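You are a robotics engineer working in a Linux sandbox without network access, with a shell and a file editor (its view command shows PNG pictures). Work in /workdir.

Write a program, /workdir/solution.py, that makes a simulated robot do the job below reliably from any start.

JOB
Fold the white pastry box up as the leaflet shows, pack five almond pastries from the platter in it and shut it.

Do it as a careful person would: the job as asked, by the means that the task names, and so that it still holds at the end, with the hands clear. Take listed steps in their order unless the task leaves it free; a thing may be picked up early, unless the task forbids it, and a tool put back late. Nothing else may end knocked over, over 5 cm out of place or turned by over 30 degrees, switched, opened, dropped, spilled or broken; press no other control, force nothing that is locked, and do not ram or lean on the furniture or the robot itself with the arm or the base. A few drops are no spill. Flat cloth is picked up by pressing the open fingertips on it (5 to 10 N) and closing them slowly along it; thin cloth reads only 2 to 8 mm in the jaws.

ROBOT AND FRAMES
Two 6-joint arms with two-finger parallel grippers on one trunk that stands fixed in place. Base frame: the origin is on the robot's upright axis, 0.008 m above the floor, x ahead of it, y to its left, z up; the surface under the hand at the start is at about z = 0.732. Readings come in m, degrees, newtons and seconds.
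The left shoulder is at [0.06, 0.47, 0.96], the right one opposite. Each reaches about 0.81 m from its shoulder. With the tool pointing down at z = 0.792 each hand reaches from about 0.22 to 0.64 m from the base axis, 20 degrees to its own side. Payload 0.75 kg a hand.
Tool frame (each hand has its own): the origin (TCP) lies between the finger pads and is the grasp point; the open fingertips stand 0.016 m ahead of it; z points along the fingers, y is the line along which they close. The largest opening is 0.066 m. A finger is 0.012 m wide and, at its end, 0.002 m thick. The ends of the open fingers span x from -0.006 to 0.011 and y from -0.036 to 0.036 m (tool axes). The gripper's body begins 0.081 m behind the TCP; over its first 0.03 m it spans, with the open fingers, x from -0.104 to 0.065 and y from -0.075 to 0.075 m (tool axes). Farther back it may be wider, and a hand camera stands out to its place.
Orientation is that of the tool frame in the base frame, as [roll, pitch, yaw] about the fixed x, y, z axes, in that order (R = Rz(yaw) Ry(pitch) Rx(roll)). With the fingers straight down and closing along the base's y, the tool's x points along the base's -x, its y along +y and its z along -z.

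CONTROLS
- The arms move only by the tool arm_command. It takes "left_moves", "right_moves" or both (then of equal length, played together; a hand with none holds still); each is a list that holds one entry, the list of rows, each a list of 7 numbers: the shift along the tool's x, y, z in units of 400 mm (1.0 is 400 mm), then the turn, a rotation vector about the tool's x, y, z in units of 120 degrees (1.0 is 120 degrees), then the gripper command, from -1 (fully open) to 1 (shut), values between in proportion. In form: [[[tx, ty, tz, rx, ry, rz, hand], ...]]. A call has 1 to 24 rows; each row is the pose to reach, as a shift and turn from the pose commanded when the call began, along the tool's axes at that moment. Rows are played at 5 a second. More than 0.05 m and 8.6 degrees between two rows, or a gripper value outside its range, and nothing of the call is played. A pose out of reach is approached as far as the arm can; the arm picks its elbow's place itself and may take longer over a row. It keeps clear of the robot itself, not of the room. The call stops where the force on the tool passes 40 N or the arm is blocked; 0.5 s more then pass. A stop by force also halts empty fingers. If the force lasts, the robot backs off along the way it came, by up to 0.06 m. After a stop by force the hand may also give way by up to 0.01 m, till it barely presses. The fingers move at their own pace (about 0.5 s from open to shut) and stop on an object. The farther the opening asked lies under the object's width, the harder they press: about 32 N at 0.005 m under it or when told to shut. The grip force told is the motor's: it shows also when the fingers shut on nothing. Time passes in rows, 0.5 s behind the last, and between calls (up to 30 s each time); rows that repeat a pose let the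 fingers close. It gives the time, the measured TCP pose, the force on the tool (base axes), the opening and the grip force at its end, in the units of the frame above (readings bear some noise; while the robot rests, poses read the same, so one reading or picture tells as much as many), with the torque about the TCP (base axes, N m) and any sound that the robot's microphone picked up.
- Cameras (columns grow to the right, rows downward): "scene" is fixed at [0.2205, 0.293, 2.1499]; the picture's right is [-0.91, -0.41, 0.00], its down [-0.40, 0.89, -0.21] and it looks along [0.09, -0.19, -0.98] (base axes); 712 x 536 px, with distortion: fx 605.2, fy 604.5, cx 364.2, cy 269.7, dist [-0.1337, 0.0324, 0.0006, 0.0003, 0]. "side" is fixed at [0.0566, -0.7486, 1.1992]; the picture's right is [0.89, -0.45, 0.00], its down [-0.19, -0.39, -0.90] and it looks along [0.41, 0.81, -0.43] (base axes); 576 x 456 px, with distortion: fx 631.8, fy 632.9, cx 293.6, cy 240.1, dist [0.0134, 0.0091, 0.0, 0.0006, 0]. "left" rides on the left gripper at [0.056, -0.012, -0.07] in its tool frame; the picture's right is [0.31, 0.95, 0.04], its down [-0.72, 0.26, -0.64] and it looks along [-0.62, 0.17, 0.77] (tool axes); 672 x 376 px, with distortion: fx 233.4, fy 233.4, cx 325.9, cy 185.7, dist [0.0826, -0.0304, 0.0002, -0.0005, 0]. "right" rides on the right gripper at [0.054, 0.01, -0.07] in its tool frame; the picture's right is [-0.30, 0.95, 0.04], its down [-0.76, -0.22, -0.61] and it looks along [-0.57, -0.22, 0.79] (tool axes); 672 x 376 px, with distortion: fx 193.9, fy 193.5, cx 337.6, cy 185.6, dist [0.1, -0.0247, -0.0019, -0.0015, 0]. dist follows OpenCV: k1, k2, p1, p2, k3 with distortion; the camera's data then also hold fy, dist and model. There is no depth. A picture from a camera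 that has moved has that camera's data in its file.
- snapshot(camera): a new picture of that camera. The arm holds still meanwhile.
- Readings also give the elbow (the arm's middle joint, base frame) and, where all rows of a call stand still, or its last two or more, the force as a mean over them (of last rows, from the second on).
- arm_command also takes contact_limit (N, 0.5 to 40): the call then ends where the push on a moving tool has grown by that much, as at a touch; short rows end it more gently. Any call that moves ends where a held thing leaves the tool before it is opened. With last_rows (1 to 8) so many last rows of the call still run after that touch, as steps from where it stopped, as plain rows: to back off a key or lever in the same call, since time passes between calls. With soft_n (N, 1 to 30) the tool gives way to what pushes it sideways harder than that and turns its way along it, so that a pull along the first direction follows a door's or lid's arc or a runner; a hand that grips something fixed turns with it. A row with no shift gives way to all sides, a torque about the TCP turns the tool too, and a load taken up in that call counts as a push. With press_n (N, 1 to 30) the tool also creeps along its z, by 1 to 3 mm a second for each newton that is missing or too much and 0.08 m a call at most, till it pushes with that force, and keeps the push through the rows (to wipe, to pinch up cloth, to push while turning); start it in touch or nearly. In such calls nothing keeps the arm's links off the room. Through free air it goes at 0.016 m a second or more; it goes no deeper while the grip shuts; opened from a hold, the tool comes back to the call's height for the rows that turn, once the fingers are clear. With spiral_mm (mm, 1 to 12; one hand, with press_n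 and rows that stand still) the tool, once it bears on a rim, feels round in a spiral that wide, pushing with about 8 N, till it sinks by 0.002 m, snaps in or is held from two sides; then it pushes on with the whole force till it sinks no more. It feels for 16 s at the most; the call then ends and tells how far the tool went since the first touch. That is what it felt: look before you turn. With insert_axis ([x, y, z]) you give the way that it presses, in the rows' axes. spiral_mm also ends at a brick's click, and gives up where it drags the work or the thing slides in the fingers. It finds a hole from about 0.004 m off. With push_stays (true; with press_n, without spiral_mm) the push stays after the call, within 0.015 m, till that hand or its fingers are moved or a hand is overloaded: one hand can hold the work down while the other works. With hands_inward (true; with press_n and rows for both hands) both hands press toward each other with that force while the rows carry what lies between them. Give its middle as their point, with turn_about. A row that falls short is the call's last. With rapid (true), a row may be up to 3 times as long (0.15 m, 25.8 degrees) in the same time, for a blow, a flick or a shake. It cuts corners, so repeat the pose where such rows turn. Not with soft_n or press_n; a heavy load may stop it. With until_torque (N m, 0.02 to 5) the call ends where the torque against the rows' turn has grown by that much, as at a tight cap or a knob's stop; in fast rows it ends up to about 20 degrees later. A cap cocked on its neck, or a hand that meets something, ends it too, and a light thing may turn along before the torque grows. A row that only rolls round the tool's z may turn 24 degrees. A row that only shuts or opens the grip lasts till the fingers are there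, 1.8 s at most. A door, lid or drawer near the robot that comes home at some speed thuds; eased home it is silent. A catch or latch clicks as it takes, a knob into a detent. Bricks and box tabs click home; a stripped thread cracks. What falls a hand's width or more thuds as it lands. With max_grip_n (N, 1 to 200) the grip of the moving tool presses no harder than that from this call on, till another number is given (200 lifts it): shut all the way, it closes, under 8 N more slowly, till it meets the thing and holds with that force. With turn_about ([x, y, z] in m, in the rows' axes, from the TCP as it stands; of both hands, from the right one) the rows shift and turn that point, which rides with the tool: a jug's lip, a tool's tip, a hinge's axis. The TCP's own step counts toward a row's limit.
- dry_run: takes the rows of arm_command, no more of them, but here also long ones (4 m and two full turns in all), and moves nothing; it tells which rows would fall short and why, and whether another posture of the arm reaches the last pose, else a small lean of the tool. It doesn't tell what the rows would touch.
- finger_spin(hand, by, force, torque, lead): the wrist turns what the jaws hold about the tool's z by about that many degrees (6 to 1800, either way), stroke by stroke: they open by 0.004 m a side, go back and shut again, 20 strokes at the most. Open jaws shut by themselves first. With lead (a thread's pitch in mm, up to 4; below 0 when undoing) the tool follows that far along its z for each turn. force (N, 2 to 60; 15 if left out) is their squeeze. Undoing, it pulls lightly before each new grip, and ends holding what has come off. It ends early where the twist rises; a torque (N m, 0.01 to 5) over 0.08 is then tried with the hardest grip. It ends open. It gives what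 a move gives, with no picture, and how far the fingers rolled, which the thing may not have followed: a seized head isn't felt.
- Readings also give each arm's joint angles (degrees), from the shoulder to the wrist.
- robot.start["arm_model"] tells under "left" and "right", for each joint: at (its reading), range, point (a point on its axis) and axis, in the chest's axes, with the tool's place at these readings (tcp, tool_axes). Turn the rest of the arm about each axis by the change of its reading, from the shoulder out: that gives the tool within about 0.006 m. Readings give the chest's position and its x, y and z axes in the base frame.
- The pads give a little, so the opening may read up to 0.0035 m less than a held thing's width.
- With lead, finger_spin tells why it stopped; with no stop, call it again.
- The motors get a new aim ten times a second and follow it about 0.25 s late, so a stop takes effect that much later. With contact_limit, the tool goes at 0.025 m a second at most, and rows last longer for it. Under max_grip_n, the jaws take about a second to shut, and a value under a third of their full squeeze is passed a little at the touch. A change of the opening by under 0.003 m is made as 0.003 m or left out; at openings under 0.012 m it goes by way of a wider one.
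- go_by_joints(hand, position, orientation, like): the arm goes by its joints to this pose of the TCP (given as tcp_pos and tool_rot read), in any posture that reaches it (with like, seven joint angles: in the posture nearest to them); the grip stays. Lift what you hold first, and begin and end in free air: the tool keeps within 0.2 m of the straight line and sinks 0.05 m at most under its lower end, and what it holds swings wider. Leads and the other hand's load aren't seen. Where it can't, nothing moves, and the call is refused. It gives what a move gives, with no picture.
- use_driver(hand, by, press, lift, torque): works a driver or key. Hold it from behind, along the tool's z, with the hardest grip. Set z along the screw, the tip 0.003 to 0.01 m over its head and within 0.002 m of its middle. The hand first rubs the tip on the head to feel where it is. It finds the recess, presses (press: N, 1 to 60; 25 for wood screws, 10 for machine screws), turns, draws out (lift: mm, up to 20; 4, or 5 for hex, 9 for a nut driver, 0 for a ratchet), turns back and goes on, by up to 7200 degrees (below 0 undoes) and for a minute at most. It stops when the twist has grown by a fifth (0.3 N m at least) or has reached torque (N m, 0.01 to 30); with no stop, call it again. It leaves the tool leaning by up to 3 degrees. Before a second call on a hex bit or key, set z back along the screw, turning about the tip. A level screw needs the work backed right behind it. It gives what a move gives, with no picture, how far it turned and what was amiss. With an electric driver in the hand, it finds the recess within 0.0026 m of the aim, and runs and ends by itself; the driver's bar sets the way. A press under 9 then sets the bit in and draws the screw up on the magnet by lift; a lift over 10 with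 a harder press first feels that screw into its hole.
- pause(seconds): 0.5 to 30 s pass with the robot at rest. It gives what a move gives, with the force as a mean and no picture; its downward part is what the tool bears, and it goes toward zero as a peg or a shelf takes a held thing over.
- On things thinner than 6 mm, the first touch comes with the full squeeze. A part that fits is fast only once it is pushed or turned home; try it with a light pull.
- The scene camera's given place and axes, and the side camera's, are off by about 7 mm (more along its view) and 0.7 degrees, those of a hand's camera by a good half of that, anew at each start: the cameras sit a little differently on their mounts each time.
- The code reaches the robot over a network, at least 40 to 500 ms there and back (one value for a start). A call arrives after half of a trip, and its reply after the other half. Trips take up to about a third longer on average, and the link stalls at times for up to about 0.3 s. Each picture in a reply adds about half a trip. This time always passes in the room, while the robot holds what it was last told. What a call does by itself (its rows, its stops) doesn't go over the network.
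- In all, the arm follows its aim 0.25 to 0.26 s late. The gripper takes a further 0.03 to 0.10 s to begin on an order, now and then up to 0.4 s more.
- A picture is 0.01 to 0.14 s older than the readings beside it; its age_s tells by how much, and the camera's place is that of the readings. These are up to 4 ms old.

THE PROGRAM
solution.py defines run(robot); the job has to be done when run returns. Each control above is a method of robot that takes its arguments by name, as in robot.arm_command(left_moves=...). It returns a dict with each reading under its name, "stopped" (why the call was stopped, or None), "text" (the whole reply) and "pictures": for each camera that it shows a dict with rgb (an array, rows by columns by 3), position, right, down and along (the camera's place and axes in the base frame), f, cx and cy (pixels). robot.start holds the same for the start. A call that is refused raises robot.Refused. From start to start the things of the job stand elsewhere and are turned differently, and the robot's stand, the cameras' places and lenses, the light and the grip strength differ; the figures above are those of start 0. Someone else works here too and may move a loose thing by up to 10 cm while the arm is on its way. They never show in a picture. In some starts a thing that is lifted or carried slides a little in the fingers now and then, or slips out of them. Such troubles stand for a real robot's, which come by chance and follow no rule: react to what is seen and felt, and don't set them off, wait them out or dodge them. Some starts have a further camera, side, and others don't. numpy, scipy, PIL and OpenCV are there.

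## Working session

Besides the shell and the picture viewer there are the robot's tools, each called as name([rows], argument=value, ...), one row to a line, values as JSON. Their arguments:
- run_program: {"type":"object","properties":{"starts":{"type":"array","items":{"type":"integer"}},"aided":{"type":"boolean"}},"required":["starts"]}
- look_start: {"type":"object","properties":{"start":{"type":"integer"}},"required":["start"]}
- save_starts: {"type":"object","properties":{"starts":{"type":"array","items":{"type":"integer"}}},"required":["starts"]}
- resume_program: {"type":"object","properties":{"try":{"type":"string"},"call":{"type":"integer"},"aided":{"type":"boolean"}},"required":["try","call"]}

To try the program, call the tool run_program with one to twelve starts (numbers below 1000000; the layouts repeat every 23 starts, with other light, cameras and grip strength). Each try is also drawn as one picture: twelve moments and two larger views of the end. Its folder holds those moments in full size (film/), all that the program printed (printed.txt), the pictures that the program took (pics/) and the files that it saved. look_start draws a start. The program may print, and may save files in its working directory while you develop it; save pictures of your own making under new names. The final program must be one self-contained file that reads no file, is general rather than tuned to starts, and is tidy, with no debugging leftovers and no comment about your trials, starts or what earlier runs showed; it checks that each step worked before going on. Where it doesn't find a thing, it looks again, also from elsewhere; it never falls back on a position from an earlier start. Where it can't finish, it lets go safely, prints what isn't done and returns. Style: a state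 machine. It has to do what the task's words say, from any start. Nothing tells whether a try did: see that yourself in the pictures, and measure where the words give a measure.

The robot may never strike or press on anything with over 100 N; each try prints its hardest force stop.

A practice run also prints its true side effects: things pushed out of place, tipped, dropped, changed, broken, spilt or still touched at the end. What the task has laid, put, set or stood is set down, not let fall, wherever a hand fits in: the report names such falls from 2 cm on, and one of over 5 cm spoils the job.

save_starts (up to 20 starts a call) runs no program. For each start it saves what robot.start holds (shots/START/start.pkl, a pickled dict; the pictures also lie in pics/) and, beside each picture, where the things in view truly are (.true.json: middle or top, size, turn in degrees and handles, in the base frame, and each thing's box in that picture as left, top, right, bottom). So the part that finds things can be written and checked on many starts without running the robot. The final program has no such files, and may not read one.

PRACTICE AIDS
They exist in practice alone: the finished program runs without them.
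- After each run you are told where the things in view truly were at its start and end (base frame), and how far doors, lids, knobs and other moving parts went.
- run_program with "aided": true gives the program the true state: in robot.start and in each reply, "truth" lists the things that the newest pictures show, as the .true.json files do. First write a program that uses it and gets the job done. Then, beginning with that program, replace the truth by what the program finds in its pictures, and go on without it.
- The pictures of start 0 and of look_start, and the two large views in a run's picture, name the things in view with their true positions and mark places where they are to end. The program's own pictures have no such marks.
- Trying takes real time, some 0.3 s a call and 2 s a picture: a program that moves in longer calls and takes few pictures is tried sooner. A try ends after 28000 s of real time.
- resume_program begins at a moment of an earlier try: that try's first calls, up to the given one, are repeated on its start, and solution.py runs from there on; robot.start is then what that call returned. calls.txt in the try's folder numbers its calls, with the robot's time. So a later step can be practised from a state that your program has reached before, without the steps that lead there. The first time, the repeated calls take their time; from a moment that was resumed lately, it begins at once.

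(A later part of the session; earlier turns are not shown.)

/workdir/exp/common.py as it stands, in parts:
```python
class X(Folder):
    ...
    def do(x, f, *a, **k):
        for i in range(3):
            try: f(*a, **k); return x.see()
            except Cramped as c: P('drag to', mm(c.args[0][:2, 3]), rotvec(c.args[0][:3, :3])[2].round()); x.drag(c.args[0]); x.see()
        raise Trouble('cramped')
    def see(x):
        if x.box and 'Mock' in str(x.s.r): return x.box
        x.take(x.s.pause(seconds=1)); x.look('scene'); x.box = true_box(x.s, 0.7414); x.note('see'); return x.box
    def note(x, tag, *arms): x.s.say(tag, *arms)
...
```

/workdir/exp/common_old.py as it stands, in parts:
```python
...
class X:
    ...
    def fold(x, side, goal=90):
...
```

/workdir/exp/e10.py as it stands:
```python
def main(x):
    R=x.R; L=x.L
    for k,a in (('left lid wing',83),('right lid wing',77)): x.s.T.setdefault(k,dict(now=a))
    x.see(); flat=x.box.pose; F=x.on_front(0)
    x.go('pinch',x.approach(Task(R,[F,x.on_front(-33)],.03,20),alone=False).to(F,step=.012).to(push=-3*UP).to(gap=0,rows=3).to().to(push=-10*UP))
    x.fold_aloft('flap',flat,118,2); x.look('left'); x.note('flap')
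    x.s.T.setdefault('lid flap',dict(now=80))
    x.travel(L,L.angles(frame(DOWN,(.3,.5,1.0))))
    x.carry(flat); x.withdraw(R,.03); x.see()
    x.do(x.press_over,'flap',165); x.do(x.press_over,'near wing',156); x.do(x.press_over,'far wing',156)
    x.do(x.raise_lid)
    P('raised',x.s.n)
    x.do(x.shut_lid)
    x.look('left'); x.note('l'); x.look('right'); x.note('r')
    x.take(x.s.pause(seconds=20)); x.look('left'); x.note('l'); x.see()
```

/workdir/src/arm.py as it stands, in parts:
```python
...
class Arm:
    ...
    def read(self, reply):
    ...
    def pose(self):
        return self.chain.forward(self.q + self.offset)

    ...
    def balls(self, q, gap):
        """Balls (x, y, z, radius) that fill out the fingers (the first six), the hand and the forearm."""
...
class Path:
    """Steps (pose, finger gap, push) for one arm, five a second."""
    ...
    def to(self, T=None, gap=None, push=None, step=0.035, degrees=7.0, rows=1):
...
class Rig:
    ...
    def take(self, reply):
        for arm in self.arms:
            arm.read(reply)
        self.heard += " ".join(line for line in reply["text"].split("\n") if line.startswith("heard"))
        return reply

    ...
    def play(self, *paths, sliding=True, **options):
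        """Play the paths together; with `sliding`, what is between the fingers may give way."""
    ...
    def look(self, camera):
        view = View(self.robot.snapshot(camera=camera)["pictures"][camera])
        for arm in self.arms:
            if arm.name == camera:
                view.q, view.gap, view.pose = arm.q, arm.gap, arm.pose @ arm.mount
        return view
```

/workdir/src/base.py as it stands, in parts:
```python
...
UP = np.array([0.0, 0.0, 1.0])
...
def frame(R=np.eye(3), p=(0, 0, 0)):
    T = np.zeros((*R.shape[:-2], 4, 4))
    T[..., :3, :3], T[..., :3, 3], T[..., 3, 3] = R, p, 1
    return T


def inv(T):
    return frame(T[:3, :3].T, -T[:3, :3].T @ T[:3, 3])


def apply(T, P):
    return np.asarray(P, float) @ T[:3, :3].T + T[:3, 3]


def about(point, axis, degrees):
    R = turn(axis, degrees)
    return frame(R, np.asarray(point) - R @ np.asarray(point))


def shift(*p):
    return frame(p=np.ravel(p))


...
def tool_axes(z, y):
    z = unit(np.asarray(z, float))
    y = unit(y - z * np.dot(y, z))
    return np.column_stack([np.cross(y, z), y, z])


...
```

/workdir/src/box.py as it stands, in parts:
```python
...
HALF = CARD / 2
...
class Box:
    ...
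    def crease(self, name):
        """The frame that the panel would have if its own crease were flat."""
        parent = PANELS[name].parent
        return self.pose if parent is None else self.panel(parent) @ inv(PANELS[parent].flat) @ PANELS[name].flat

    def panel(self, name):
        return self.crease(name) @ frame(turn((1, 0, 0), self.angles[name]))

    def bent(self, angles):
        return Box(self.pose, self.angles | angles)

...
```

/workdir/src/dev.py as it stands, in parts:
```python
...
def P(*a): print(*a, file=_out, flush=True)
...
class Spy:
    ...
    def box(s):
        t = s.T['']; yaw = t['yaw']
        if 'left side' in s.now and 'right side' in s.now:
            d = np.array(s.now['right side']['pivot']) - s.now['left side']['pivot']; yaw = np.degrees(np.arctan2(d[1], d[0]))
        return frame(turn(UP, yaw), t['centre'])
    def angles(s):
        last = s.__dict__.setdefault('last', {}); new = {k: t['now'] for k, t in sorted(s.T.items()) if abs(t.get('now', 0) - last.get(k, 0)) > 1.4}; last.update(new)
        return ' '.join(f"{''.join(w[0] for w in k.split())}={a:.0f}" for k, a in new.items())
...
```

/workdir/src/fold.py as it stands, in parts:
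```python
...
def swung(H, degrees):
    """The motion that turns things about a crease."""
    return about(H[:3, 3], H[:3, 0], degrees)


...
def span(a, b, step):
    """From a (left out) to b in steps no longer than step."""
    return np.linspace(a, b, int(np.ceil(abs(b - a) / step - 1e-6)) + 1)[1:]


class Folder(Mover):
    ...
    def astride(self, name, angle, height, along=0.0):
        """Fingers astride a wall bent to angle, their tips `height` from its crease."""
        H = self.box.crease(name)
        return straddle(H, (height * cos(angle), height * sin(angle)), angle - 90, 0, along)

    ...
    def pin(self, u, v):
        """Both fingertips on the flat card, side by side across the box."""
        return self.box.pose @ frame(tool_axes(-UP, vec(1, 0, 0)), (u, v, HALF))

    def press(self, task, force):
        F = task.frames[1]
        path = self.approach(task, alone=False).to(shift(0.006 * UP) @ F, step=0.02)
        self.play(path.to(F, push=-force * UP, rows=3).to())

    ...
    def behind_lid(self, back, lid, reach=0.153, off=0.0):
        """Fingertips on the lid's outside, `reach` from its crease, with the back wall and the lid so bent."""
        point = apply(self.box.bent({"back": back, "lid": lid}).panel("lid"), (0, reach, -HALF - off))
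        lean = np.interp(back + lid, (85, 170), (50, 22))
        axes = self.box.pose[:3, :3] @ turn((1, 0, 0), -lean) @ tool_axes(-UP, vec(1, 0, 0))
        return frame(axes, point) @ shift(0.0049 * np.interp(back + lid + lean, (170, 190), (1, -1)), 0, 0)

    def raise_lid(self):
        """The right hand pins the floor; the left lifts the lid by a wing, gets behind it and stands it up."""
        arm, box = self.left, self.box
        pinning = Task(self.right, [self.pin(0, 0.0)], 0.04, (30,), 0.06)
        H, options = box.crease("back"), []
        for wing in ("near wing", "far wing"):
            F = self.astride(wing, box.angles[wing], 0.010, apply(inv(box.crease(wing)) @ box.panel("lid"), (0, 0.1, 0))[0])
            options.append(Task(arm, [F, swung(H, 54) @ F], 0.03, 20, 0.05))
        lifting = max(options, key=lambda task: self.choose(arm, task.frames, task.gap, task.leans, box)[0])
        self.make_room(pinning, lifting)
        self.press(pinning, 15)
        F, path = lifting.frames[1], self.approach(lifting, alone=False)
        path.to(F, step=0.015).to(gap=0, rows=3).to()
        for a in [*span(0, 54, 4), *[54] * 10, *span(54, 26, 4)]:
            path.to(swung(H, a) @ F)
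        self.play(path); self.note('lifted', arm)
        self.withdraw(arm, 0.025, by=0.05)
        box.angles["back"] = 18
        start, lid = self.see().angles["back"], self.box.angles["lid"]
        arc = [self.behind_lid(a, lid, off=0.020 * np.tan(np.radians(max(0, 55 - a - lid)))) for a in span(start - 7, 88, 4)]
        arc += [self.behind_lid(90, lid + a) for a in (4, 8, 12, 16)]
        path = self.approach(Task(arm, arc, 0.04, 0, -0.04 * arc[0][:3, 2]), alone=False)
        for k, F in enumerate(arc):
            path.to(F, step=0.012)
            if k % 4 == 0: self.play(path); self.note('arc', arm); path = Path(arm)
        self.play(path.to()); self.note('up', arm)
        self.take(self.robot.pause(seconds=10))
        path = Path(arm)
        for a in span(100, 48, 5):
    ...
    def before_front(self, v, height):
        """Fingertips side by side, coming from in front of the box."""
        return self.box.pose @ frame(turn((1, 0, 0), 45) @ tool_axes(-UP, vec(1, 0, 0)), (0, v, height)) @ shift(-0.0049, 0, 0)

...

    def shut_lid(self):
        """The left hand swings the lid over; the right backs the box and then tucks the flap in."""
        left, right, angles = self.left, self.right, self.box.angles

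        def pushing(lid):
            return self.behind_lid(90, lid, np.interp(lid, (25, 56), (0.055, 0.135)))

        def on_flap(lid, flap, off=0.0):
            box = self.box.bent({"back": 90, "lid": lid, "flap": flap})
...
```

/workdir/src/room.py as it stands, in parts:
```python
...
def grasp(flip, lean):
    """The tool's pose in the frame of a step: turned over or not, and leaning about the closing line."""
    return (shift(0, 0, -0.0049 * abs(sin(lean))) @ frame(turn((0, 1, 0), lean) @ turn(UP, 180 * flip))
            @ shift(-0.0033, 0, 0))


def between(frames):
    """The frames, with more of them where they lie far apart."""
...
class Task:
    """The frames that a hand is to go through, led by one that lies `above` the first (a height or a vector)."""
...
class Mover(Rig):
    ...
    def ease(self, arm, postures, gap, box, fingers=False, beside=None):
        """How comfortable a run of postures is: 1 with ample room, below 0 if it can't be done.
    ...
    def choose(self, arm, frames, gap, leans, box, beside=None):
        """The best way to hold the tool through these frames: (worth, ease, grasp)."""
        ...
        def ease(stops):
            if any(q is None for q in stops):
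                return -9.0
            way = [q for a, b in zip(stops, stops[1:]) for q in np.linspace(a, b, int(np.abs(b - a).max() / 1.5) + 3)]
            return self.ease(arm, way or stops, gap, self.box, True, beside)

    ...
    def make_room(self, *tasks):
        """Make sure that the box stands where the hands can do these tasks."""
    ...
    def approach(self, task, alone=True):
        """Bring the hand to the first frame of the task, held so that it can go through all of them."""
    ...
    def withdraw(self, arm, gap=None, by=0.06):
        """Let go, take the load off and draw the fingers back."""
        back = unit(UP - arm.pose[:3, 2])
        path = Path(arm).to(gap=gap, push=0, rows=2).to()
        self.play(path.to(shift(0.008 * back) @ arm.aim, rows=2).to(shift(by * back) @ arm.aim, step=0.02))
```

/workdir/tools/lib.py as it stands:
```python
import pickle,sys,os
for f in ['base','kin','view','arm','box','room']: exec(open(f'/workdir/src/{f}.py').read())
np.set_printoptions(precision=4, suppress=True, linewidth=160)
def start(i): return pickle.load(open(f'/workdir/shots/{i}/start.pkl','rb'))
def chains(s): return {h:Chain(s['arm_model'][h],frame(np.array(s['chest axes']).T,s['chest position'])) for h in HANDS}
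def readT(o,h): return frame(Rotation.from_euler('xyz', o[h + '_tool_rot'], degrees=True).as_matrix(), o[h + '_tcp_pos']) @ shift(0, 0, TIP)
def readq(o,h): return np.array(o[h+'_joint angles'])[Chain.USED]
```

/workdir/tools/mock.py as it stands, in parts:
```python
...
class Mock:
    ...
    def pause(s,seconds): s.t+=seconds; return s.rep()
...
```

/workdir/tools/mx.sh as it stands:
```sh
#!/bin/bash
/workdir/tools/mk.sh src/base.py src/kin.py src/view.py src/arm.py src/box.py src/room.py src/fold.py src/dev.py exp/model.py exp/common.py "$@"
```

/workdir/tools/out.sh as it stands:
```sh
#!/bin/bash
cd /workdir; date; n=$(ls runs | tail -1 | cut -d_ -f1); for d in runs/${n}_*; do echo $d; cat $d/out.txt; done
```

View /workdir/start0/pics/000_side.png

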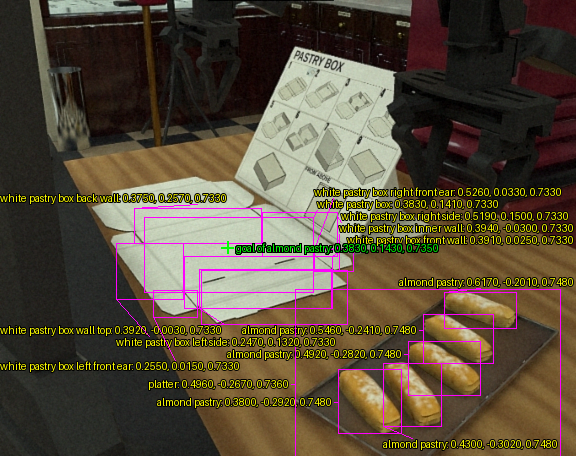

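```bash
cd /workdir && python3 - <<'E'
s=open('src/fold.py').read()
a=s.index("            F = self.astride(wing, box.angles[wing], 0.010")
b=s.index("        arc += [self.behind_lid(90, lid + a) for a in (4, 8, 12, 16)]")
s=s[:a]+'''            F = self.astride(wing, box.angles[wing], 0.013, apply(inv(box.crease(wing)) @ box.panel("lid"), (0, 0.075, 0))[0])
            F = about(F[:3, 3], H[:3, 0], -33) @ F
            options.append(Task(arm, [F, swung(H, top) @ F], 0.03, 0, -0.055 * F[:3, 2]))
        lifting = max(options, key=lambda task: self.choose(arm, task.frames, task.gap, task.leans, box)[0])
        P('lifting', [self.choose(arm, task.frames, task.gap, task.leans, box)[0] for task in options])
        self.make_room(pinning, lifting)
        self.press(pinning, 15)
        F, path = lifting.frames[1], self.approach(lifting, alone=False)
        path.to(F, step=0.015).to(gap=0, rows=3).to()
        for a in [*span(0, top, 4), *[top] * 10, *span(top, 32, 4)]:
            path.to(swung(H, a) @ F)
        self.play(path); self.note('lifted', arm)
        self.withdraw(arm, 0.025, by=0.05)
        box.angles["back"] = 24
        start, lid = self.see().angles["back"], 6
        arc = [self.behind_lid(a, lid, off=0.020 * np.tan(np.radians(max(0, 55 - a - lid)))) for a in span(start - 17, 88, 4)]
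'''+s[b:]
s=s.replace('''        arm, box = self.left, self.box
        pinning = Task(self.right, [self.pin(0, 0.0)], 0.04, (30,), 0.06)''','''        arm, box, top = self.left, self.box, 70
        pinning = Task(self.right, [self.pin(0, 0.0)], 0.04, (30,), 0.06)''')
open('src/fold.py','w').write(s)
E
cat > exp/e11.py <<'E'
def main(x):
    R=x.R; L=x.L
    for k,a in (('left lid wing',94),('right lid wing',92),('lid flap',98)): x.s.T.setdefault(k,dict(now=a))
    x.see()
    x.do(x.raise_lid)
    P('raised',x.s.n)
    x.do(x.shut_lid)
    x.look('left'); x.note('l'); x.look('right'); x.note('r')
    x.take(x.s.pause(seconds=20)); x.look('left'); x.note('l'); x.see()
E
tools/mx.sh exp/e11.py && A='{"side":89,"ear":80,"front":90,"rim":90,"inner":90,"wing":93,"flap":98}' B=.383,.099 python3 tools/mock.py; head -30 /tmp/mock/out.txt
```

```text
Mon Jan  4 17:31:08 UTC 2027
mock ok 43 calls 138 s
  4 see B411,200,741 0/0 i=89 lbe=80 lfe=80 ls=89 rfe=80
lifting [np.float64(0.04470308667359283), np.float64(0.9978659267118367)]
 10 lifted l82,88,95 e5,-2,18 F0,0,10 g0/10  llw=94 lf=98 rlw=92
 15 arc l-32,193,33 e-2,-1,0 F0,0,10 g40/10  
 16 arc l-31,172,100 e0,0,8 F0,0,10 g40/10  
 17 arc l-25,136,152 e5,-1,12 F0,0,10 g40/10  
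 18 arc l-23,90,187 e6,-1,13 F0,0,10 g40/10  
 19 arc l-24,39,208 e6,-2,15 F0,0,10 g40/10  
 20 arc l-24,-15,204 e5,-1,5 F0,0,10 g40/10  
 21 arc l-24,-64,195 e5,-2,6 F0,0,10 g40/10  
 22 up l-24,-64,195 e5,-2,6 F0,0,10 g40/10  
raised 25
 29 arc l-30,131,137 e0,-1,0 F0,0,10 g40/10  
 30 arc l-24,66,134 e5,-1,3 F0,0,10 g40/10  
 31 arc l-24,17,107 e5,-1,3 F0,0,10 g40/10  
 32 arc l-22,-10,116 e7,-2,15 F0,0,10 g40/10  
 33 arc l-21,-21,116 e7,-3,16 F0,0,10 g40/10  
 34 arc l-21,-34,117 e8,-3,17 F0,0,10 g40/10  
 35 arc l-24,-63,124 e5,-3,7 F0,0,10 g40/10  
 36 arc l-26,-100,131 e3,-3,6 F0,0,10 g40/10  
 37 half l-25,-122,131 e2,-3,6 F0,0,10 g40/10 r-23,-195,43 e4,4,6 F0,0,10 g40/10  
 38 over l-26,-143,98 e1,-2,3 F0,0,10 g40/10 r-23,-195,43 e4,4,6 F0,0,10 g40/10  
 39 in l-27,-148,77 e0,-1,1 F0,0,10 g40/10 r-23,-195,43 e4,4,6 F0,0,10 g40/10  
 40 out l-27,-148,77 e0,-1,1 F0,0,10 g40/10 r-23,-233,88 e4,2,21 F0,0,10 g40/10  
 41 shut l-36,-140,35 e-9,9,-18 F0,0,10 g40/10  
 44 l  
 45 r  
 47 l  
```

resume_program(try="055_start2", call=375, aided=true)

```text
start 2: the program ran to its end; ended at 1139 s after 59 calls; force stops 0; side effects: pillow box lid is still touched; picture: runs/056_start2/film.png
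truly, at the start (base frame, m): white pastry box middle [0.411, 0.2, 0.741], turned 0.0 degrees; almond pastry middle [0.442, -0.242, 0.756], turned -24.0 degrees; white pastry box inside top [0.411, 0.201, 0.743], turned 0.0 degrees; almond pastry middle [0.414, -0.311, 0.756], turned 137.0 degrees; almond pastry middle [0.486, -0.195, 0.756], turned -28.0 degrees; almond pastry middle [0.548, -0.107, 0.756], turned -23.0 degrees; almond pastry middle [0.532, -0.158, 0.756], turned 157.0 degrees; white pastry box left front ear middle [0.274, 0.083, 0.741], turned to -0.0 degrees (shut 90.0, open 0.0); white pastry box front wall middle [0.41, 0.083, 0.741], turned to -0.0 degrees (shut 90.0, open 0.0); white pastry box wall top middle [0.41, 0.055, 0.741], turned to -0.0 degrees (shut 90.0, open 0.0); white pastry box left side middle [0.275, 0.201, 0.741], turned to 0.0 degrees (shut 90.0, open 0.0); white pastry box inner wall middle [0.41, 0.028, 0.741], turned to -0.0 degrees (shut 90.0, open 0.0); platter middle [0.49, -0.202, 0.745], turned 145.0 degrees; white pastry box left back ear middle [0.276, 0.316, 0.741], turned to 0.0 degrees (shut 90.0, open 0.0); white pastry box back wall middle [0.412, 0.316, 0.741], turned to -0.0 degrees (shut 90.0, open 0.0); white pastry box right front ear middle [0.546, 0.081, 0.741], turned to -0.0 degrees (shut 90.0, open 0.0)
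truly, at the end (base frame, m): white pastry box middle [0.384, 0.096, 0.741], turned 2.0 degrees; almond pastry middle [0.442, -0.242, 0.756], turned -24.0 degrees; white pastry box inside top [0.384, 0.098, 0.743], turned 2.0 degrees; almond pastry middle [0.414, -0.311, 0.756], turned 137.0 degrees; almond pastry middle [0.486, -0.195, 0.756], turned -28.0 degrees; almond pastry middle [0.548, -0.107, 0.756], turned -23.0 degrees; almond pastry middle [0.532, -0.158, 0.756], turned 157.0 degrees; white pastry box lid flap middle [0.386, 0.056, 0.886], turned to 100.4 degrees (shut 90.0, open 0.0); white pastry box wall top middle [0.388, 0.008, 0.791], turned to 85.5 degrees (shut 90.0, open 0.0); white pastry box front wall middle [0.388, 0.004, 0.766], turned to 89.4 degrees (shut 90.0, open 0.0); white pastry box inner wall middle [0.387, 0.011, 0.767], turned to 93.6 degrees (shut 90.0, open 0.0); white pastry box lid middle [0.383, 0.131, 0.846], turned to 59.4 degrees (shut 90.0, open 0.0); white pastry box right lid wing middle [0.49, 0.12, 0.834], turned to 91.4 degrees (shut 90.0, open 0.0); white pastry box left lid wing middle [0.278, 0.112, 0.834], turned to 93.9 degrees (shut 90.0, open 0.0); white pastry box back wall middle [0.38, 0.192, 0.766], turned to 79.5 degrees (shut 90.0, open 0.0); white pastry box right side middle [0.496, 0.101, 0.766], turned to 89.4 degrees (shut 90.0, open 0.0)
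truly, parts that move: white pastry box left front ear turns from 90 (shut) to 0 (open) degrees: -0 at the start, -0 to -0 on the way, -0 at the end; white pastry box front wall turns from 90 (shut) to 0 (open) degrees: -0 at the start, -0 to 90.5 on the way, 89.4 at the end; white pastry box wall top turns from 90 (shut) to 0 (open) degrees: -0 at the start, -0 to 88.6 on the way, 85.5 at the end; white pastry box left side turns from 90 (shut) to 0 (open) degrees: 0 at the start, 0 to 91 on the way, 89.7 at the end; white pastry box inner wall turns from 90 (shut) to 0 (open) degrees: -0 at the start, -0 to 93.6 on the way, 93.6 at the end; white pastry box left back ear turns from 90 (shut) to 0 (open) degrees: 0 at the start, 0 to 90.1 on the way, 90.1 at the end; white pastry box back wall turns from 90 (shut) to 0 (open) degrees: -0 at the start, -1.9 to 90.5 on the way, 79.5 at the end; white pastry box right front ear turns from 90 (shut) to 0 (open) degrees: -0 at the start, -0 to 89.7 on the way, 89.6 at the end
```

```bash
cd /workdir && tools/out.sh
```

```text
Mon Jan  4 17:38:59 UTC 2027
runs/056_start2
  6 see B383,99,741 2/0 fw=89 iw=92 ls=91 lf=98 rbe=79 rfe=90 rlw=92 rs=91 wt=87
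  8 see  llw=94
lifting [np.float64(-0.17454271182614273), np.float64(0.9695567821753273)]
 14 lifted l107,188,77 e0,0,0 F12,-5,-2 g2/23 B383,100,741 2/0 iw=94 lbe=83 l=3 rbe=86 rs=89 wt=86
 17 see  bw=21
 21 arc l-2,297,24 e-2,1,0 F3,1,4 g40/0  l=-1
 22 arc l-3,277,83 e-3,0,-2 F8,1,-7 g40/0  bw=29
 23 arc l0,242,134 e0,1,-2 F0,0,-8 g40/0  bw=42 l=3
 24 arc l1,197,170 e1,2,-2 F2,2,-7 g40/0  bw=56 l=6
 25 arc l2,144,192 e2,1,0 F0,3,-6 g40/0  bw=70 l=9
 26 arc l1,89,199 e1,2,1 F-8,5,0 g40/0  bw=86
 27 arc l2,41,190 e2,2,2 F-7,6,0 g40/0  bw=90 l=21
 28 up l2,40,190 e2,1,1 F-6,6,2 g40/0  
 33 see B384,101,741 2/0 bw=42 l=8
raised 33
 37 arc l-1,249,123 e-1,1,0 F1,1,5 g40/0  
 38 arc l1,200,147 e0,1,-2 F-7,1,1 g40/0  
 39 arc l1,146,130 e1,1,0 F-7,3,4 g40/0 B384,98,741 2/0 bw=64 l=10
 40 arc l1,109,100 e1,2,0 F-8,4,3 g40/0  bw=78
 41 arc l2,89,98 e1,3,-2 F0,2,-7 g40/0  bw=89 l=12 rbe=90
 42 arc l2,77,98 e2,3,-1 F0,4,-5 g40/0  bw=90 l=21
 43 arc l2,45,101 e3,3,-2 F-6,7,2 g40/0 B385,102,756 2/9 lbe=90 l=38
 44 arc l2,4,105 e2,2,1 F-9,8,1 g40/0 B384,103,762 2/13 l=52
 45 half l1,-17,111 e1,1,1 F-8,8,0 g40/0 r-1,-101,19 e1,-1,-3 F-5,-6,3 g40/0 B384,102,756 3/9 l=56
 46 over l1,-33,92 e1,2,-2 F-7,9,2 g40/0 r1,-96,34 e1,-1,-3 F-6,-8,4 g40/0 B384,97,741 2/0 l=72
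 47 in l-1,-38,72 e-1,4,-4 F-8,9,1 g40/0 r1,-96,34 e1,-1,-3 F-6,-8,4 g40/0  l=81
 48 out l-1,-38,72 e-1,4,-4 F-8,10,2 g40/0 r-1,-130,64 e-1,-1,-3 F9,8,-7 g40/0  
 49 shut l-2,-39,48 e-3,5,-5 F5,-3,18 g40/0  l=92
 53 see B384,96,741 2/0 bw=80 l=59 lf=100
 54 l  
 55 r  
 57 l  
 59 see  
```

```bash
cd /workdir
python3 - <<'E'
s=open('src/fold.py').read()
a=s.index("    def shut_lid(self):")
s=s[:a]+'''    def on_corner(self, lid, flap, reach=0.025):
        """One fingertip on the lid and the other on its flap, `reach` from the crease: the frame and the gap."""
        box = self.box.bent({"back": 88, "lid": lid + 2, "flap": flap})
        low, high = apply(box.panel("flap"), (0, reach, -HALF)), apply(box.panel("lid"), (0, 0.15, -HALF))
        return frame(tool_axes(np.cross(high - low, box.pose[:3, 0]), high - low), (low + high) / 2), np.linalg.norm(high - low)

    def shut_lid(self):
        """The left hand swings the lid over and then backs the box; the right tucks the flap in and presses the lid home."""
        left, right, angles, ahead = self.left, self.right, self.box.angles, self.box.pose[:3, 1]
        stop, flap = self.before_front(-0.095, 0.04), angles["flap"]
        arc = [self.behind_lid(a, angles["lid"], np.interp(a, (45, 90), (0.15, 0.08))) for a in span(angles["back"] - 12, 90, 4)]
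        arc += [self.behind_lid(90, a, np.interp(a, (10, 58), (0.08, 0.06))) for a in span(angles["lid"], 58, 3)]
        backing = frame(arc[-1][:3, :3], apply(self.box.pose, (0, 0.0945, 0.038))) @ shift(0.0049, 0, 0)
        swinging = Task(left, [*arc[::4], backing], 0.04, 0, -0.04 * arc[0][:3, 2], False)
        stopping = Task(right, [stop], 0.04, 0, -0.03 * stop[:3, 2])
        first, gap = self.on_corner(52, flap)
        tucking = Task(right, [first, self.on_corner(66, flap)[0], self.on_corner(78, 103)[0]], gap, 20, 0.02, False)
        self.make_room(swinging, stopping, tucking)
        self.play(self.approach(stopping, alone=False).to(stop, step=0.01))
        path = self.approach(swinging, alone=False)
        for k, F in enumerate(arc):
            path.to(F, step=0.012)
            if k % 4 == 0: self.play(path); self.note('arc', left); path = Path(left)
        self.play(path.to()); self.note('half', left, right)
        angles.update(back=90, lid=58)
        self.play(Path(right).to(self.before_front(-0.14, 0.07), step=0.02))
        path = self.approach(tucking, alone=False)
        for a in span(49, 66, 3):
            path.to(*self.on_corner(a, flap))
        self.play(path.to(push=-3 * UP)); self.note('taken', left, right)
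        path = Path(left).to(shift(0.012 * UP + 0.02 * ahead) @ arc[-1], step=0.012).to(shift(0.025 * (UP + ahead)) @ backing, step=0.015)
        self.play(path.to(shift(0.012 * ahead) @ backing, step=0.012).to(backing, step=0.004).to()); self.note('backed', left, right)
        for lid, bend, force in ((69, 80, 4), (72, 95, 7), (74, 102, 9), (77, 103, 9), (80, 100, 7)):
            self.play(Path(right).to(*self.on_corner(lid, bend), force * ahead - 4 * UP, rows=5).to(), Path(left).to(push=-0.7 * force * ahead, rows=5))
            self.note(f'tuck {lid} {bend}', left, right)
        self.play(Path(right).to(*self.on_corner(81, 62, 0.036), -6 * UP, rows=5), Path(left).to(push=0, rows=5)); self.note('off', left, right)
        for a in (84, 87, 90):
            self.play(Path(right).to(*self.on_corner(a, 56, 0.036), -9 * UP, rows=3).to()); self.note(f'down {a}', left, right)
        self.play(Path(right).to(push=-15 * UP, rows=3).to(rows=3)); self.note('home', left, right)
        self.take(self.robot.pause(seconds=15))
        self.play(Path(left).to(shift(0.03 * ahead) @ backing, step=0.01))
        self.withdraw(left, by=0.08); self.note('left off')
        self.withdraw(right, by=0.09)
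        angles.update(back=90, lid=90)
'''
open('src/fold.py','w').write(s)
s=open('exp/e10.py').read()
s=s.replace("flat,118,2","flat,98,1").replace("now=80","now=52").replace("x.do(x.press_over,'flap',165); ","")
open('exp/e10.py','w').write(s)
E
tools/mx.sh exp/e10.py && A='{"side":89,"ear":80,"front":90,"rim":90,"inner":90,"wing":80}' B=.383,.099 python3 tools/mock.py; tail -32 /tmp/mock/out.txt
```

```text
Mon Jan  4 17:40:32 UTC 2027
mock ok 47 calls 147 s
  4 see B411,200,741 0/0 i=89 lbe=80 lfe=80 ls=89 rfe=80
  6 pinch r-29,-194,-1 e-2,-5,-8 F0,0,10 g0/10  llw=83 rlw=77
present [383.   97.3 757.5] [10.  0.  1.]
  7 tipped r-28,-193,12 e0,-2,4 F0,0,10 g0/10  
  9 astride l-27,218,65 e4,1,3 F0,0,10 g27/10 r-28,-193,12 e0,-2,4 F0,0,10 g0/10  
 10 shut l-30,212,88 e1,-1,9 F0,0,10 g0/10 r-28,-193,12 e0,-2,4 F0,0,10 g0/10  
 11 top l-27,201,84 e4,-2,4 F0,0,10 g0/10 r-28,-193,12 e0,-2,4 F0,0,10 g0/10  
 14 flap  
 20 over l-102,139,11 e2,0,-4 F0,0,10 g0/10  lf=52
 26 over l34,145,4 e-10,4,-10 F0,0,10 g0/10  
lifting [np.float64(-0.11089739152419047), np.float64(0.9692181684367158)]
 35 lifted l82,88,96 e6,-2,18 F0,0,10 g0/10  
 39 arc l-32,193,33 e-2,-1,0 F0,0,10 g40/10  
 40 arc l-31,172,100 e0,0,8 F0,0,10 g40/10  
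 41 arc l-25,136,152 e5,-1,12 F0,0,10 g40/10  
 42 arc l-23,90,187 e6,-1,13 F0,0,10 g40/10  
 43 arc l-24,39,208 e6,-2,15 F0,0,10 g40/10  
 44 arc l-24,-15,204 e5,-1,5 F0,0,10 g40/10  
 45 arc l-24,-64,195 e5,-2,6 F0,0,10 g40/10  
 46 up l-24,-64,195 e5,-2,6 F0,0,10 g40/10  
raised 49
drag to [363.  39.] 1.0
0][:3, :3])[2].round()); x.drag(c.args[0]); x.see()
                                                                                                   ~~~~~~^^^^^^^^^^^
  File "/workdir/solution.py", line 776, in drag
    path = self.approach(task, alone=False).to(shift(0.006 * UP) @ start, step=0.02)
           ~~~~~~~~~~~~~^^^^^^^^^^^^^^^^^^^
  File "/workdir/solution.py", line 621, in approach
    raise Trouble(f"the {arm.name} hand has no room")
<run_path>.Trouble: the left hand has no room
```

```bash
cd /workdir && sed -i 's/x.carry(flat); x.withdraw/x.carry(flat); x.carry(shift(-.025,-.06,0)@flat); x.withdraw/' exp/e10.py && tools/mx.sh exp/e10.py && A='{"side":89,"ear":80,"front":90,"rim":90,"inner":90,"wing":80}' B=.391,.091 python3 tools/mock.py; tail -32 /tmp/mock/out.txt | cut -c1-150 | (head -8; echo; tail -5)
```

```text
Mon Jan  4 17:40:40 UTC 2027
mock ok 87 calls 263 s
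 49 arc l7,62,156 e5,-2,16 F0,0,10 g40/10  
 50 arc l-1,17,191 e6,-2,17 F0,0,10 g40/10  
 51 arc l-12,-33,212 e5,-3,19 F0,0,10 g40/10  
 52 arc l-23,-85,204 e4,-2,5 F0,0,10 g40/10  
 53 arc l-33,-133,195 e4,-3,6 F0,0,10 g40/10  
 54 up l-33,-133,195 e4,-3,6 F0,0,10 g40/10  
raised 57
 61 arc l2,59,138 e0,-1,1 F0,0,10 g40/10  
```

resume_program(try="050_start2", call=326, aided=true)

```text
start 2: the program ran to its end; ended at 1052 s after 82 calls; force stops 0; side effects: pillow box lid is still touched; picture: runs/057_start2/film.png
truly, at the start (base frame, m): white pastry box middle [0.411, 0.2, 0.741], turned 0.0 degrees; almond pastry middle [0.442, -0.242, 0.756], turned -24.0 degrees; white pastry box inside top [0.411, 0.201, 0.743], turned 0.0 degrees; almond pastry middle [0.414, -0.311, 0.756], turned 137.0 degrees; almond pastry middle [0.486, -0.195, 0.756], turned -28.0 degrees; almond pastry middle [0.548, -0.107, 0.756], turned -23.0 degrees; almond pastry middle [0.532, -0.158, 0.756], turned 157.0 degrees; white pastry box left front ear middle [0.274, 0.083, 0.741], turned to -0.0 degrees (shut 90.0, open 0.0); white pastry box front wall middle [0.41, 0.083, 0.741], turned to -0.0 degrees (shut 90.0, open 0.0); white pastry box wall top middle [0.41, 0.055, 0.741], turned to -0.0 degrees (shut 90.0, open 0.0); white pastry box left side middle [0.275, 0.201, 0.741], turned to 0.0 degrees (shut 90.0, open 0.0); white pastry box inner wall middle [0.41, 0.028, 0.741], turned to -0.0 degrees (shut 90.0, open 0.0); platter middle [0.49, -0.202, 0.745], turned 145.0 degrees; white pastry box left back ear middle [0.276, 0.316, 0.741], turned to 0.0 degrees (shut 90.0, open 0.0); white pastry box back wall middle [0.412, 0.316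, 0.741], turned to -0.0 degrees (shut 90.0, open 0.0); white pastry box right front ear middle [0.546, 0.081, 0.741], turned to -0.0 degrees (shut 90.0, open 0.0)
truly, at the end (base frame, m): white pastry box middle [0.361, 0.034, 0.741], turned 1.0 degrees; almond pastry middle [0.442, -0.242, 0.756], turned -24.0 degrees; white pastry box inside top [0.361, 0.035, 0.743], turned 1.0 degrees; almond pastry middle [0.414, -0.311, 0.756], turned 137.0 degrees; almond pastry middle [0.486, -0.195, 0.756], turned -28.0 degrees; almond pastry middle [0.548, -0.107, 0.756], turned -23.0 degrees; almond pastry middle [0.532, -0.158, 0.756], turned 157.0 degrees; white pastry box lid middle [0.361, 0.054, 0.84], turned to 54.4 degrees (shut 90.0, open 0.0); white pastry box wall top middle [0.362, -0.055, 0.791], turned to 86.2 degrees (shut 90.0, open 0.0); white pastry box front wall middle [0.362, -0.058, 0.766], turned to 89.4 degrees (shut 90.0, open 0.0); white pastry box back wall middle [0.36, 0.125, 0.766], turned to 90.5 degrees (shut 90.0, open 0.0); white pastry box inner wall middle [0.362, -0.051, 0.767], turned to 93.0 degrees (shut 90.0, open 0.0); white pastry box lid flap middle [0.362, -0.036, 0.884], turned to 51.8 degrees (shut 90.0, open 0.0); white pastry box right lid wing middle [0.468, 0.041, 0.826], turned to 91.7 degrees (shut 90.0, open 0.0); white pastry box right back ear middle [0.445, 0.123, 0.766], turned to 90.1 degrees (shut 90.0, open 0.0); white pastry box left lid wing middle [0.255, 0.039, 0.826], turned to 93.2 degrees (shut 90.0, open 0.0)
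truly, parts that move: white pastry box left front ear turns from 90 (shut) to 0 (open) degrees: -0 at the start, -0 to -0 on the way, -0 at the end; white pastry box front wall turns from 90 (shut) to 0 (open) degrees: -0 at the start, -0 to 90.5 on the way, 89.4 at the end; white pastry box wall top turns from 90 (shut) to 0 (open) degrees: -0 at the start, -0 to 88.7 on the way, 86.2 at the end; white pastry box left side turns from 90 (shut) to 0 (open) degrees: 0 at the start, 0 to 91 on the way, 89.7 at the end; white pastry box inner wall turns from 90 (shut) to 0 (open) degrees: -0 at the start, -0 to 93 on the way, 93 at the end; white pastry box left back ear turns from 90 (shut) to 0 (open) degrees: 0 at the start, 0 to 87.9 on the way, 87.9 at the end; white pastry box back wall turns from 90 (shut) to 0 (open) degrees: -0 at the start, -2 to 90.5 on the way, 90.5 at the end; white pastry box right front ear turns from 90 (shut) to 0 (open) degrees: -0 at the start, -0 to 89.9 on the way, 89.6 at the end
```

```bash
cd /workdir && tools/out.sh
```

```text
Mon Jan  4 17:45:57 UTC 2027
runs/057_start2
  6 see B391,91,741 1/0 fw=89 iw=91 lbe=83 ls=91 rbe=79 rs=92 wt=88
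  8 see  llw=83 rlw=77
 10 pinch r-1,-86,2 e-1,-1,-5 F1,1,8 g8/23 B391,87,741 1/0 
present [371.4  88.9 757.5] [10.  0.  1.]
 13 see B375,80,761 1/12 bw=-2
 13 tipped r-1,-84,-17 e2,-5,-5 F11,11,3 g8/23  
 15 astride l0,320,50 e0,0,0 F-7,-2,2 g27/0 r0,-84,-17 e2,-5,-5 F9,10,3 g8/23 B374,80,761 1/12 
 16 shut l0,315,68 e-1,1,-1 F3,2,-6 g2/20 r0,-85,-14 e0,-3,-5 F8,9,4 g9/23 B372,82,758 1/11 l=3 lf=34
 17 top l1,304,72 e1,1,1 F-9,6,3 g2/20 r0,-85,-14 e0,-3,-5 F8,9,4 g9/23 B372,82,758 0/11 lf=97
 20 flap B372,82,758 1/11 l=-1 lf=52 rfe=90
 26 see B365,32,741 1/0 bw=0
 29 over l-76,242,11 e-3,2,-2 F-7,3,11 g5/13 B364,34,741 1/0 llw=159
 34 see  llw=93
 37 over l74,240,10 e-5,3,-5 F5,-3,7 g5/13 B364,36,741 2/0 rlw=161
 42 see B360,36,741 1/0 rlw=92
lifting [np.float64(-0.34611553922195654), np.float64(0.6603726280506852)]
 48 lifted l107,190,77 e1,0,0 F13,-7,-2 g2/23 B360,36,741 0/0 iw=93 l=2 rbe=86 rs=89 wt=86
 51 see  bw=21 lbe=88
 55 arc l-3,298,21 e-2,1,0 F-6,0,6 g40/0 B361,36,741 0/0 l=-1
 56 arc l-4,281,78 e-3,1,-2 F7,0,-8 g40/0  bw=28
 57 arc l-2,248,129 e-1,1,-2 F0,1,-8 g40/0  bw=41 l=3
 58 arc l-1,206,165 e0,3,-3 F0,3,-7 g40/0  bw=53 l=6
 59 arc l-1,156,188 e0,2,-2 F-7,5,-1 g40/0  bw=67 l=9
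 60 arc l1,102,200 e1,1,1 F-7,7,0 g40/0  bw=82
 61 arc l2,51,194 e2,2,1 F-7,8,1 g40/0  bw=90 l=17
 62 up l3,41,191 e3,1,2 F-7,8,0 g40/0  l=21
 67 see B361,37,741 0/0 bw=42 l=8
raised 67
 72 arc l-2,250,122 e-1,1,-1 F-1,1,4 g40/0  
 73 arc l0,208,154 e2,1,0 F4,1,-7 g40/0 B362,37,741 0/0 
 74 arc l4,160,155 e1,1,0 F-8,5,1 g40/0 B361,34,741 1/0 l=10
 75 arc l3,114,143 e1,0,1 F-7,6,3 g40/0  bw=75 l=12
 76 arc l2,86,125 e1,1,1 F-8,6,2 g40/0  bw=87
 77 arc l3,72,116 e2,1,0 F-6,8,3 g40/0  bw=90 l=19
 78 arc l4,60,108 e3,-1,3 F-7,8,5 g40/0  l=31
 79 arc l4,53,96 e3,0,4 F-6,8,5 g40/0  l=42 rbe=90
 80 arc l3,46,85 e2,0,3 F-7,8,4 g40/0  l=54
 81 half l3,45,85 e2,-1,3 F-6,8,5 g39/0 r0,-96,36 e1,-1,-1 F-5,-7,5 g40/0  
ile "solution.py", line 1183, in run
    try: main(X(robot))
         ~~~~^^^^^^^^^^
  File "solution.py", line 1197, in main
    x.do(x.shut_lid)
    ~~~~^^^^^^^^^^^^
  File "solution.py", line 1173, in do
    try: f(*a, **k); return x.see()
         ~^^^^^^^^^
  File "solution.py", line 1076, in shut_lid
    path = self.approach(tucking, alone=False)
  File "solution.py", line 621, in approach
    raise Trouble(f"the {arm.name} hand has no room")
<run_path>.Trouble: the right hand has no room
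```

```bash
cd /workdir && python3 - <<'E'
s=open('src/fold.py').read()
s=s.replace("lean = np.interp(back + lid, (85, 170), (50, 22))","lean = np.interp(back + lid, (85, 170), (50, 40))")
s=s.replace('''        first, gap = self.on_corner(52, flap)
        tucking = Task(right, [first, self.on_corner(66, flap)[0], self.on_corner(78, 103)[0]], gap, 20, 0.02, False)''','''        taken, gap = self.on_corner(66, flap)
        coming = [frame(taken[:3, :3], self.on_corner(a, flap)[0][:3, 3]) for a in span(45, 66, 3)]
        tucking = Task(right, [*coming[::3], self.on_corner(78, 103)[0]], gap, 20, 0.012, False)''')
s=s.replace('''        for a in span(49, 66, 3):
            path.to(*self.on_corner(a, flap))
''','''        for F in coming:
            path.to(F)
''')
s=s.replace('''        self.play(self.approach(stopping, alone=False).to(stop, step=0.01))
        path = self.approach(swinging, alone=False)
''','''        for fl in (0, 1):
            b = left.balls(left.angles(arc[-1] @ grasp(fl, 0)), .04)
            P('flip', fl, self.ease(left, [left.angles(F @ grasp(fl, 0)) for F in between(swinging.frames)], .04, None), self.choose(right, tucking.frames, gap, tucking.leans, None, b)[:2])
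        self.play(self.approach(stopping, alone=False).to(stop, step=0.01))
        path = self.approach(swinging, alone=False)
''')
open('src/fold.py','w').write(s)
E
cat > exp/e11.py <<'E'
def main(x):
    R=x.R; L=x.L
    for k,a in (('left lid wing',94),('right lid wing',92),('lid flap',52),('back wall',42),('lid',8)): x.s.T.setdefault(k,dict(now=a))
    x.see()
    x.do(x.shut_lid)
    x.look('left'); x.note('l'); x.look('right'); x.note('r')
    for i in range(3): x.take(x.s.pause(seconds=20)); x.look('right'); P({k:t['now'] for k,t in x.s.now.items() if 'lid' in k or 'back w' in k})
    x.see()
E
tools/mx.sh exp/e11.py && A='{"side":89,"ear":80,"front":90,"rim":90,"inner":90,"wing":93,"flap":52,"back":42,"lid":8}' B=.361,.037 python3 tools/mock.py; cut -c1-150 /tmp/mock/out.txt | head -5; tail -3 /tmp/mock/out.txt
```

```text
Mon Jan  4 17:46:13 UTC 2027
mock ok 38 calls 145 s
  4 see B411,200,741 0/0 i=89 lbe=80 lfe=80 ls=89 rfe=80
flip 0 1.0 (np.float64(0.2376011229901966), np.float64(0.3086446942374428))
flip 1 1.0 (np.float64(0.995073003620544), 1.0)
  9 arc l-53,85,123 e-1,0,0 F0,0,10 g40/10  llw=94 l=8 lf=52 rlw=92
 10 arc l-45,38,167 e7,-2,13 F0,0,10 g40/10  
{'back wall': -0.0}
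{'back wall': -0.0}
{'back wall': -0.0}
```

resume_program(try="057_start2", call=393, aided=true)

```text
start 2: the program ran to its end; ended at 1185 s after 53 calls; force stops 0; side effects: none; picture: runs/058_start2/film.png
truly, at the start (base frame, m): white pastry box middle [0.411, 0.2, 0.741], turned 0.0 degrees; almond pastry middle [0.442, -0.242, 0.756], turned -24.0 degrees; white pastry box inside top [0.411, 0.201, 0.743], turned 0.0 degrees; almond pastry middle [0.414, -0.311, 0.756], turned 137.0 degrees; almond pastry middle [0.486, -0.195, 0.756], turned -28.0 degrees; almond pastry middle [0.548, -0.107, 0.756], turned -23.0 degrees; almond pastry middle [0.532, -0.158, 0.756], turned 157.0 degrees; white pastry box left front ear middle [0.274, 0.083, 0.741], turned to -0.0 degrees (shut 90.0, open 0.0); white pastry box front wall middle [0.41, 0.083, 0.741], turned to -0.0 degrees (shut 90.0, open 0.0); white pastry box wall top middle [0.41, 0.055, 0.741], turned to -0.0 degrees (shut 90.0, open 0.0); white pastry box left side middle [0.275, 0.201, 0.741], turned to 0.0 degrees (shut 90.0, open 0.0); white pastry box inner wall middle [0.41, 0.028, 0.741], turned to -0.0 degrees (shut 90.0, open 0.0); platter middle [0.49, -0.202, 0.745], turned 145.0 degrees; white pastry box left back ear middle [0.276, 0.316, 0.741], turned to 0.0 degrees (shut 90.0, open 0.0); white pastry box back wall middle [0.412, 0.316, 0.741], turned to -0.0 degrees (shut 90.0, open 0.0); white pastry box right front ear middle [0.546, 0.081, 0.741], turned to -0.0 degrees (shut 90.0, open 0.0)
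truly, at the end (base frame, m): white pastry box middle [0.363, 0.005, 0.741], turned -1.0 degrees; almond pastry middle [0.442, -0.242, 0.756], turned -24.0 degrees; white pastry box inside top [0.363, 0.007, 0.743], turned -1.0 degrees; almond pastry middle [0.414, -0.311, 0.756], turned 137.0 degrees; almond pastry middle [0.486, -0.195, 0.756], turned -28.0 degrees; almond pastry middle [0.548, -0.107, 0.756], turned -23.0 degrees; almond pastry middle [0.532, -0.158, 0.756], turned 157.0 degrees; white pastry box lid flap middle [0.361, -0.074, 0.797], turned to 91.1 degrees (shut 90.0, open 0.0); white pastry box wall top middle [0.361, -0.084, 0.79], turned to 94.3 degrees (shut 90.0, open 0.0); white pastry box front wall middle [0.361, -0.087, 0.766], turned to 89.4 degrees (shut 90.0, open 0.0); white pastry box inner wall middle [0.361, -0.08, 0.766], turned to 84.9 degrees (shut 90.0, open 0.0); white pastry box lid middle [0.363, 0.014, 0.804], turned to 84.3 degrees (shut 90.0, open 0.0); white pastry box back wall middle [0.365, 0.098, 0.766], turned to 86.6 degrees (shut 90.0, open 0.0); white pastry box right lid wing middle [0.469, 0.005, 0.785], turned to 91.7 degrees (shut 90.0, open 0.0); white pastry box left back ear middle [0.281, 0.095, 0.766], turned to 89.4 degrees (shut 90.0, open 0.0); white pastry box right side middle [0.474, 0.003, 0.766], turned to 89.7 degrees (shut 90.0, open 0.0)
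truly, parts that move: white pastry box left front ear turns from 90 (shut) to 0 (open) degrees: -0 at the start, -0 to -0 on the way, -0 at the end; white pastry box front wall turns from 90 (shut) to 0 (open) degrees: -0 at the start, -0 to 90.5 on the way, 89.4 at the end; white pastry box wall top turns from 90 (shut) to 0 (open) degrees: -0 at the start, -0 to 94.3 on the way, 94.3 at the end; white pastry box left side turns from 90 (shut) to 0 (open) degrees: 0 at the start, 0 to 91 on the way, 89.7 at the end; white pastry box inner wall turns from 90 (shut) to 0 (open) degrees: -0 at the start, -0 to 93 on the way, 84.9 at the end; white pastry box left back ear turns from 90 (shut) to 0 (open) degrees: 0 at the start, 0 to 90.1 on the way, 89.4 at the end; white pastry box back wall turns from 90 (shut) to 0 (open) degrees: -0 at the start, -2 to 90.5 on the way, 86.6 at the end; white pastry box right front ear turns from 90 (shut) to 0 (open) degrees: -0 at the start, -0 to -0 on the way, -0 at the end
```

```bash
cd /workdir && tools/out.sh
```

```text
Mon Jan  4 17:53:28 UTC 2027
runs/058_start2
  6 see B361,37,741 0/0 bw=42 fw=89 iw=93 lbe=90 ls=90 l=8 lf=52 rs=89 wt=86
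  8 see  llw=94 rlw=92
flip 0 1.0 (np.float64(0.2131764731980462), np.float64(0.29647721127261634))
flip 1 1.0 (np.float64(0.9839075318027946), 1.0)
 13 arc l-1,250,122 e-1,1,-1 F1,2,4 g40/0  
 14 arc l2,209,153 e1,2,-1 F0,0,-6 g40/0  
 15 arc l2,160,155 e1,1,0 F-8,5,2 g40/0 B361,34,741 0/0 l=10
 16 arc l1,115,143 e1,1,1 F-7,6,3 g40/0  bw=75 l=12
 17 arc l1,86,125 e1,1,0 F-7,7,2 g40/0  bw=87 l=13 rbe=89
 18 arc l2,72,116 e2,2,0 F-4,6,4 g40/0  bw=90 l=19
 19 arc l2,60,107 e2,0,2 F-6,9,4 g40/0  l=31
 20 arc l3,50,98 e2,1,3 F-5,7,5 g40/0  l=42
 21 arc l3,41,89 e2,0,3 F-6,7,6 g40/0  l=54
 22 half l3,41,89 e2,0,3 F-5,7,7 g40/0 r2,-96,36 e1,-1,-1 F-6,-7,5 g40/0  
 26 taken l1,41,86 e1,0,0 F-6,6,3 g40/0 r1,-64,106 e1,-2,-5 F12,15,0 g44/0  l=68
 27 backed l1,101,35 e1,0,0 F-6,5,4 g40/0 r1,-64,106 e1,-2,-5 F13,15,-1 g44/0  
 28 tuck 69 80 l2,98,35 e1,0,0 F-6,8,4 g40/0 r1,-66,91 e-1,-1,-6 F12,9,-1 g39/1 B360,38,741 0/0 l=73 lf=72
 29 tuck 72 95 l6,98,35 e2,-1,0 F-8,11,5 g40/0 r0,-65,81 e-1,-2,-7 F12,6,-3 g35/2 B359,37,741 1/0 l=77 lf=90
 30 tuck 74 102 l6,100,35 e2,0,-1 F-5,10,3 g40/0 r0,-60,79 e-1,1,-3 F3,-3,4 g33/2 B359,35,741 1/0 bw=87 l=80 lf=103
 31 tuck 77 103 l5,99,35 e2,-1,-1 F-5,9,2 g40/0 r0,-61,72 e-1,1,-2 F2,-3,4 g33/2  l=83 lf=105
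 32 tuck 80 100 l6,99,35 e2,-1,0 F-5,8,3 g40/0 r1,-64,63 e-2,1,-2 F2,-3,4 g32/1 B358,35,741 1/0 l=86 lf=100
 33 off l10,108,20 e1,-2,0 F-5,2,3 g40/0 r1,-63,48 e-2,2,2 F-8,-5,10 g52/0 B356,25,756 2/9 lf=91
 34 down 84 l10,108,20 e1,-2,0 F-5,2,4 g40/0 r2,-62,48 e-2,5,9 F-6,-4,18 g53/0  
 35 down 87 l10,107,34 e1,-2,0 F-5,2,3 g40/0 r2,-57,63 e-1,12,19 F4,10,24 g51/0 B356,26,742 2/0 iw=90 wt=89
 36 down 90 l10,107,35 e1,-2,0 F-4,2,3 g40/0 r3,-54,63 e0,13,27 F-2,5,29 g51/0 B356,26,741 2/0 iw=88 lf=100 wt=91
 37 home l10,107,34 e1,-2,0 F-4,2,4 g40/0 r3,-55,62 e0,13,27 F-2,3,34 g50/0 B356,26,742 2/0 iw=87 wt=92
 40 left off B356,26,742 2/1 iw=85 wt=94
 43 see B363,5,741 -1/0 lf=91
 44 l  
 45 r  
{'lid flap': 91.1, 'lid': 84.3, 'back wall': 86.6, 'right lid wing': 91.7}
{'lid flap': 91.1, 'lid': 84.3, 'back wall': 86.6, 'right lid wing': 91.7}
{'lid flap': 91.1, 'lid': 84.3, 'back wall': 86.6, 'right lid wing': 91.7}
 53 see  
```

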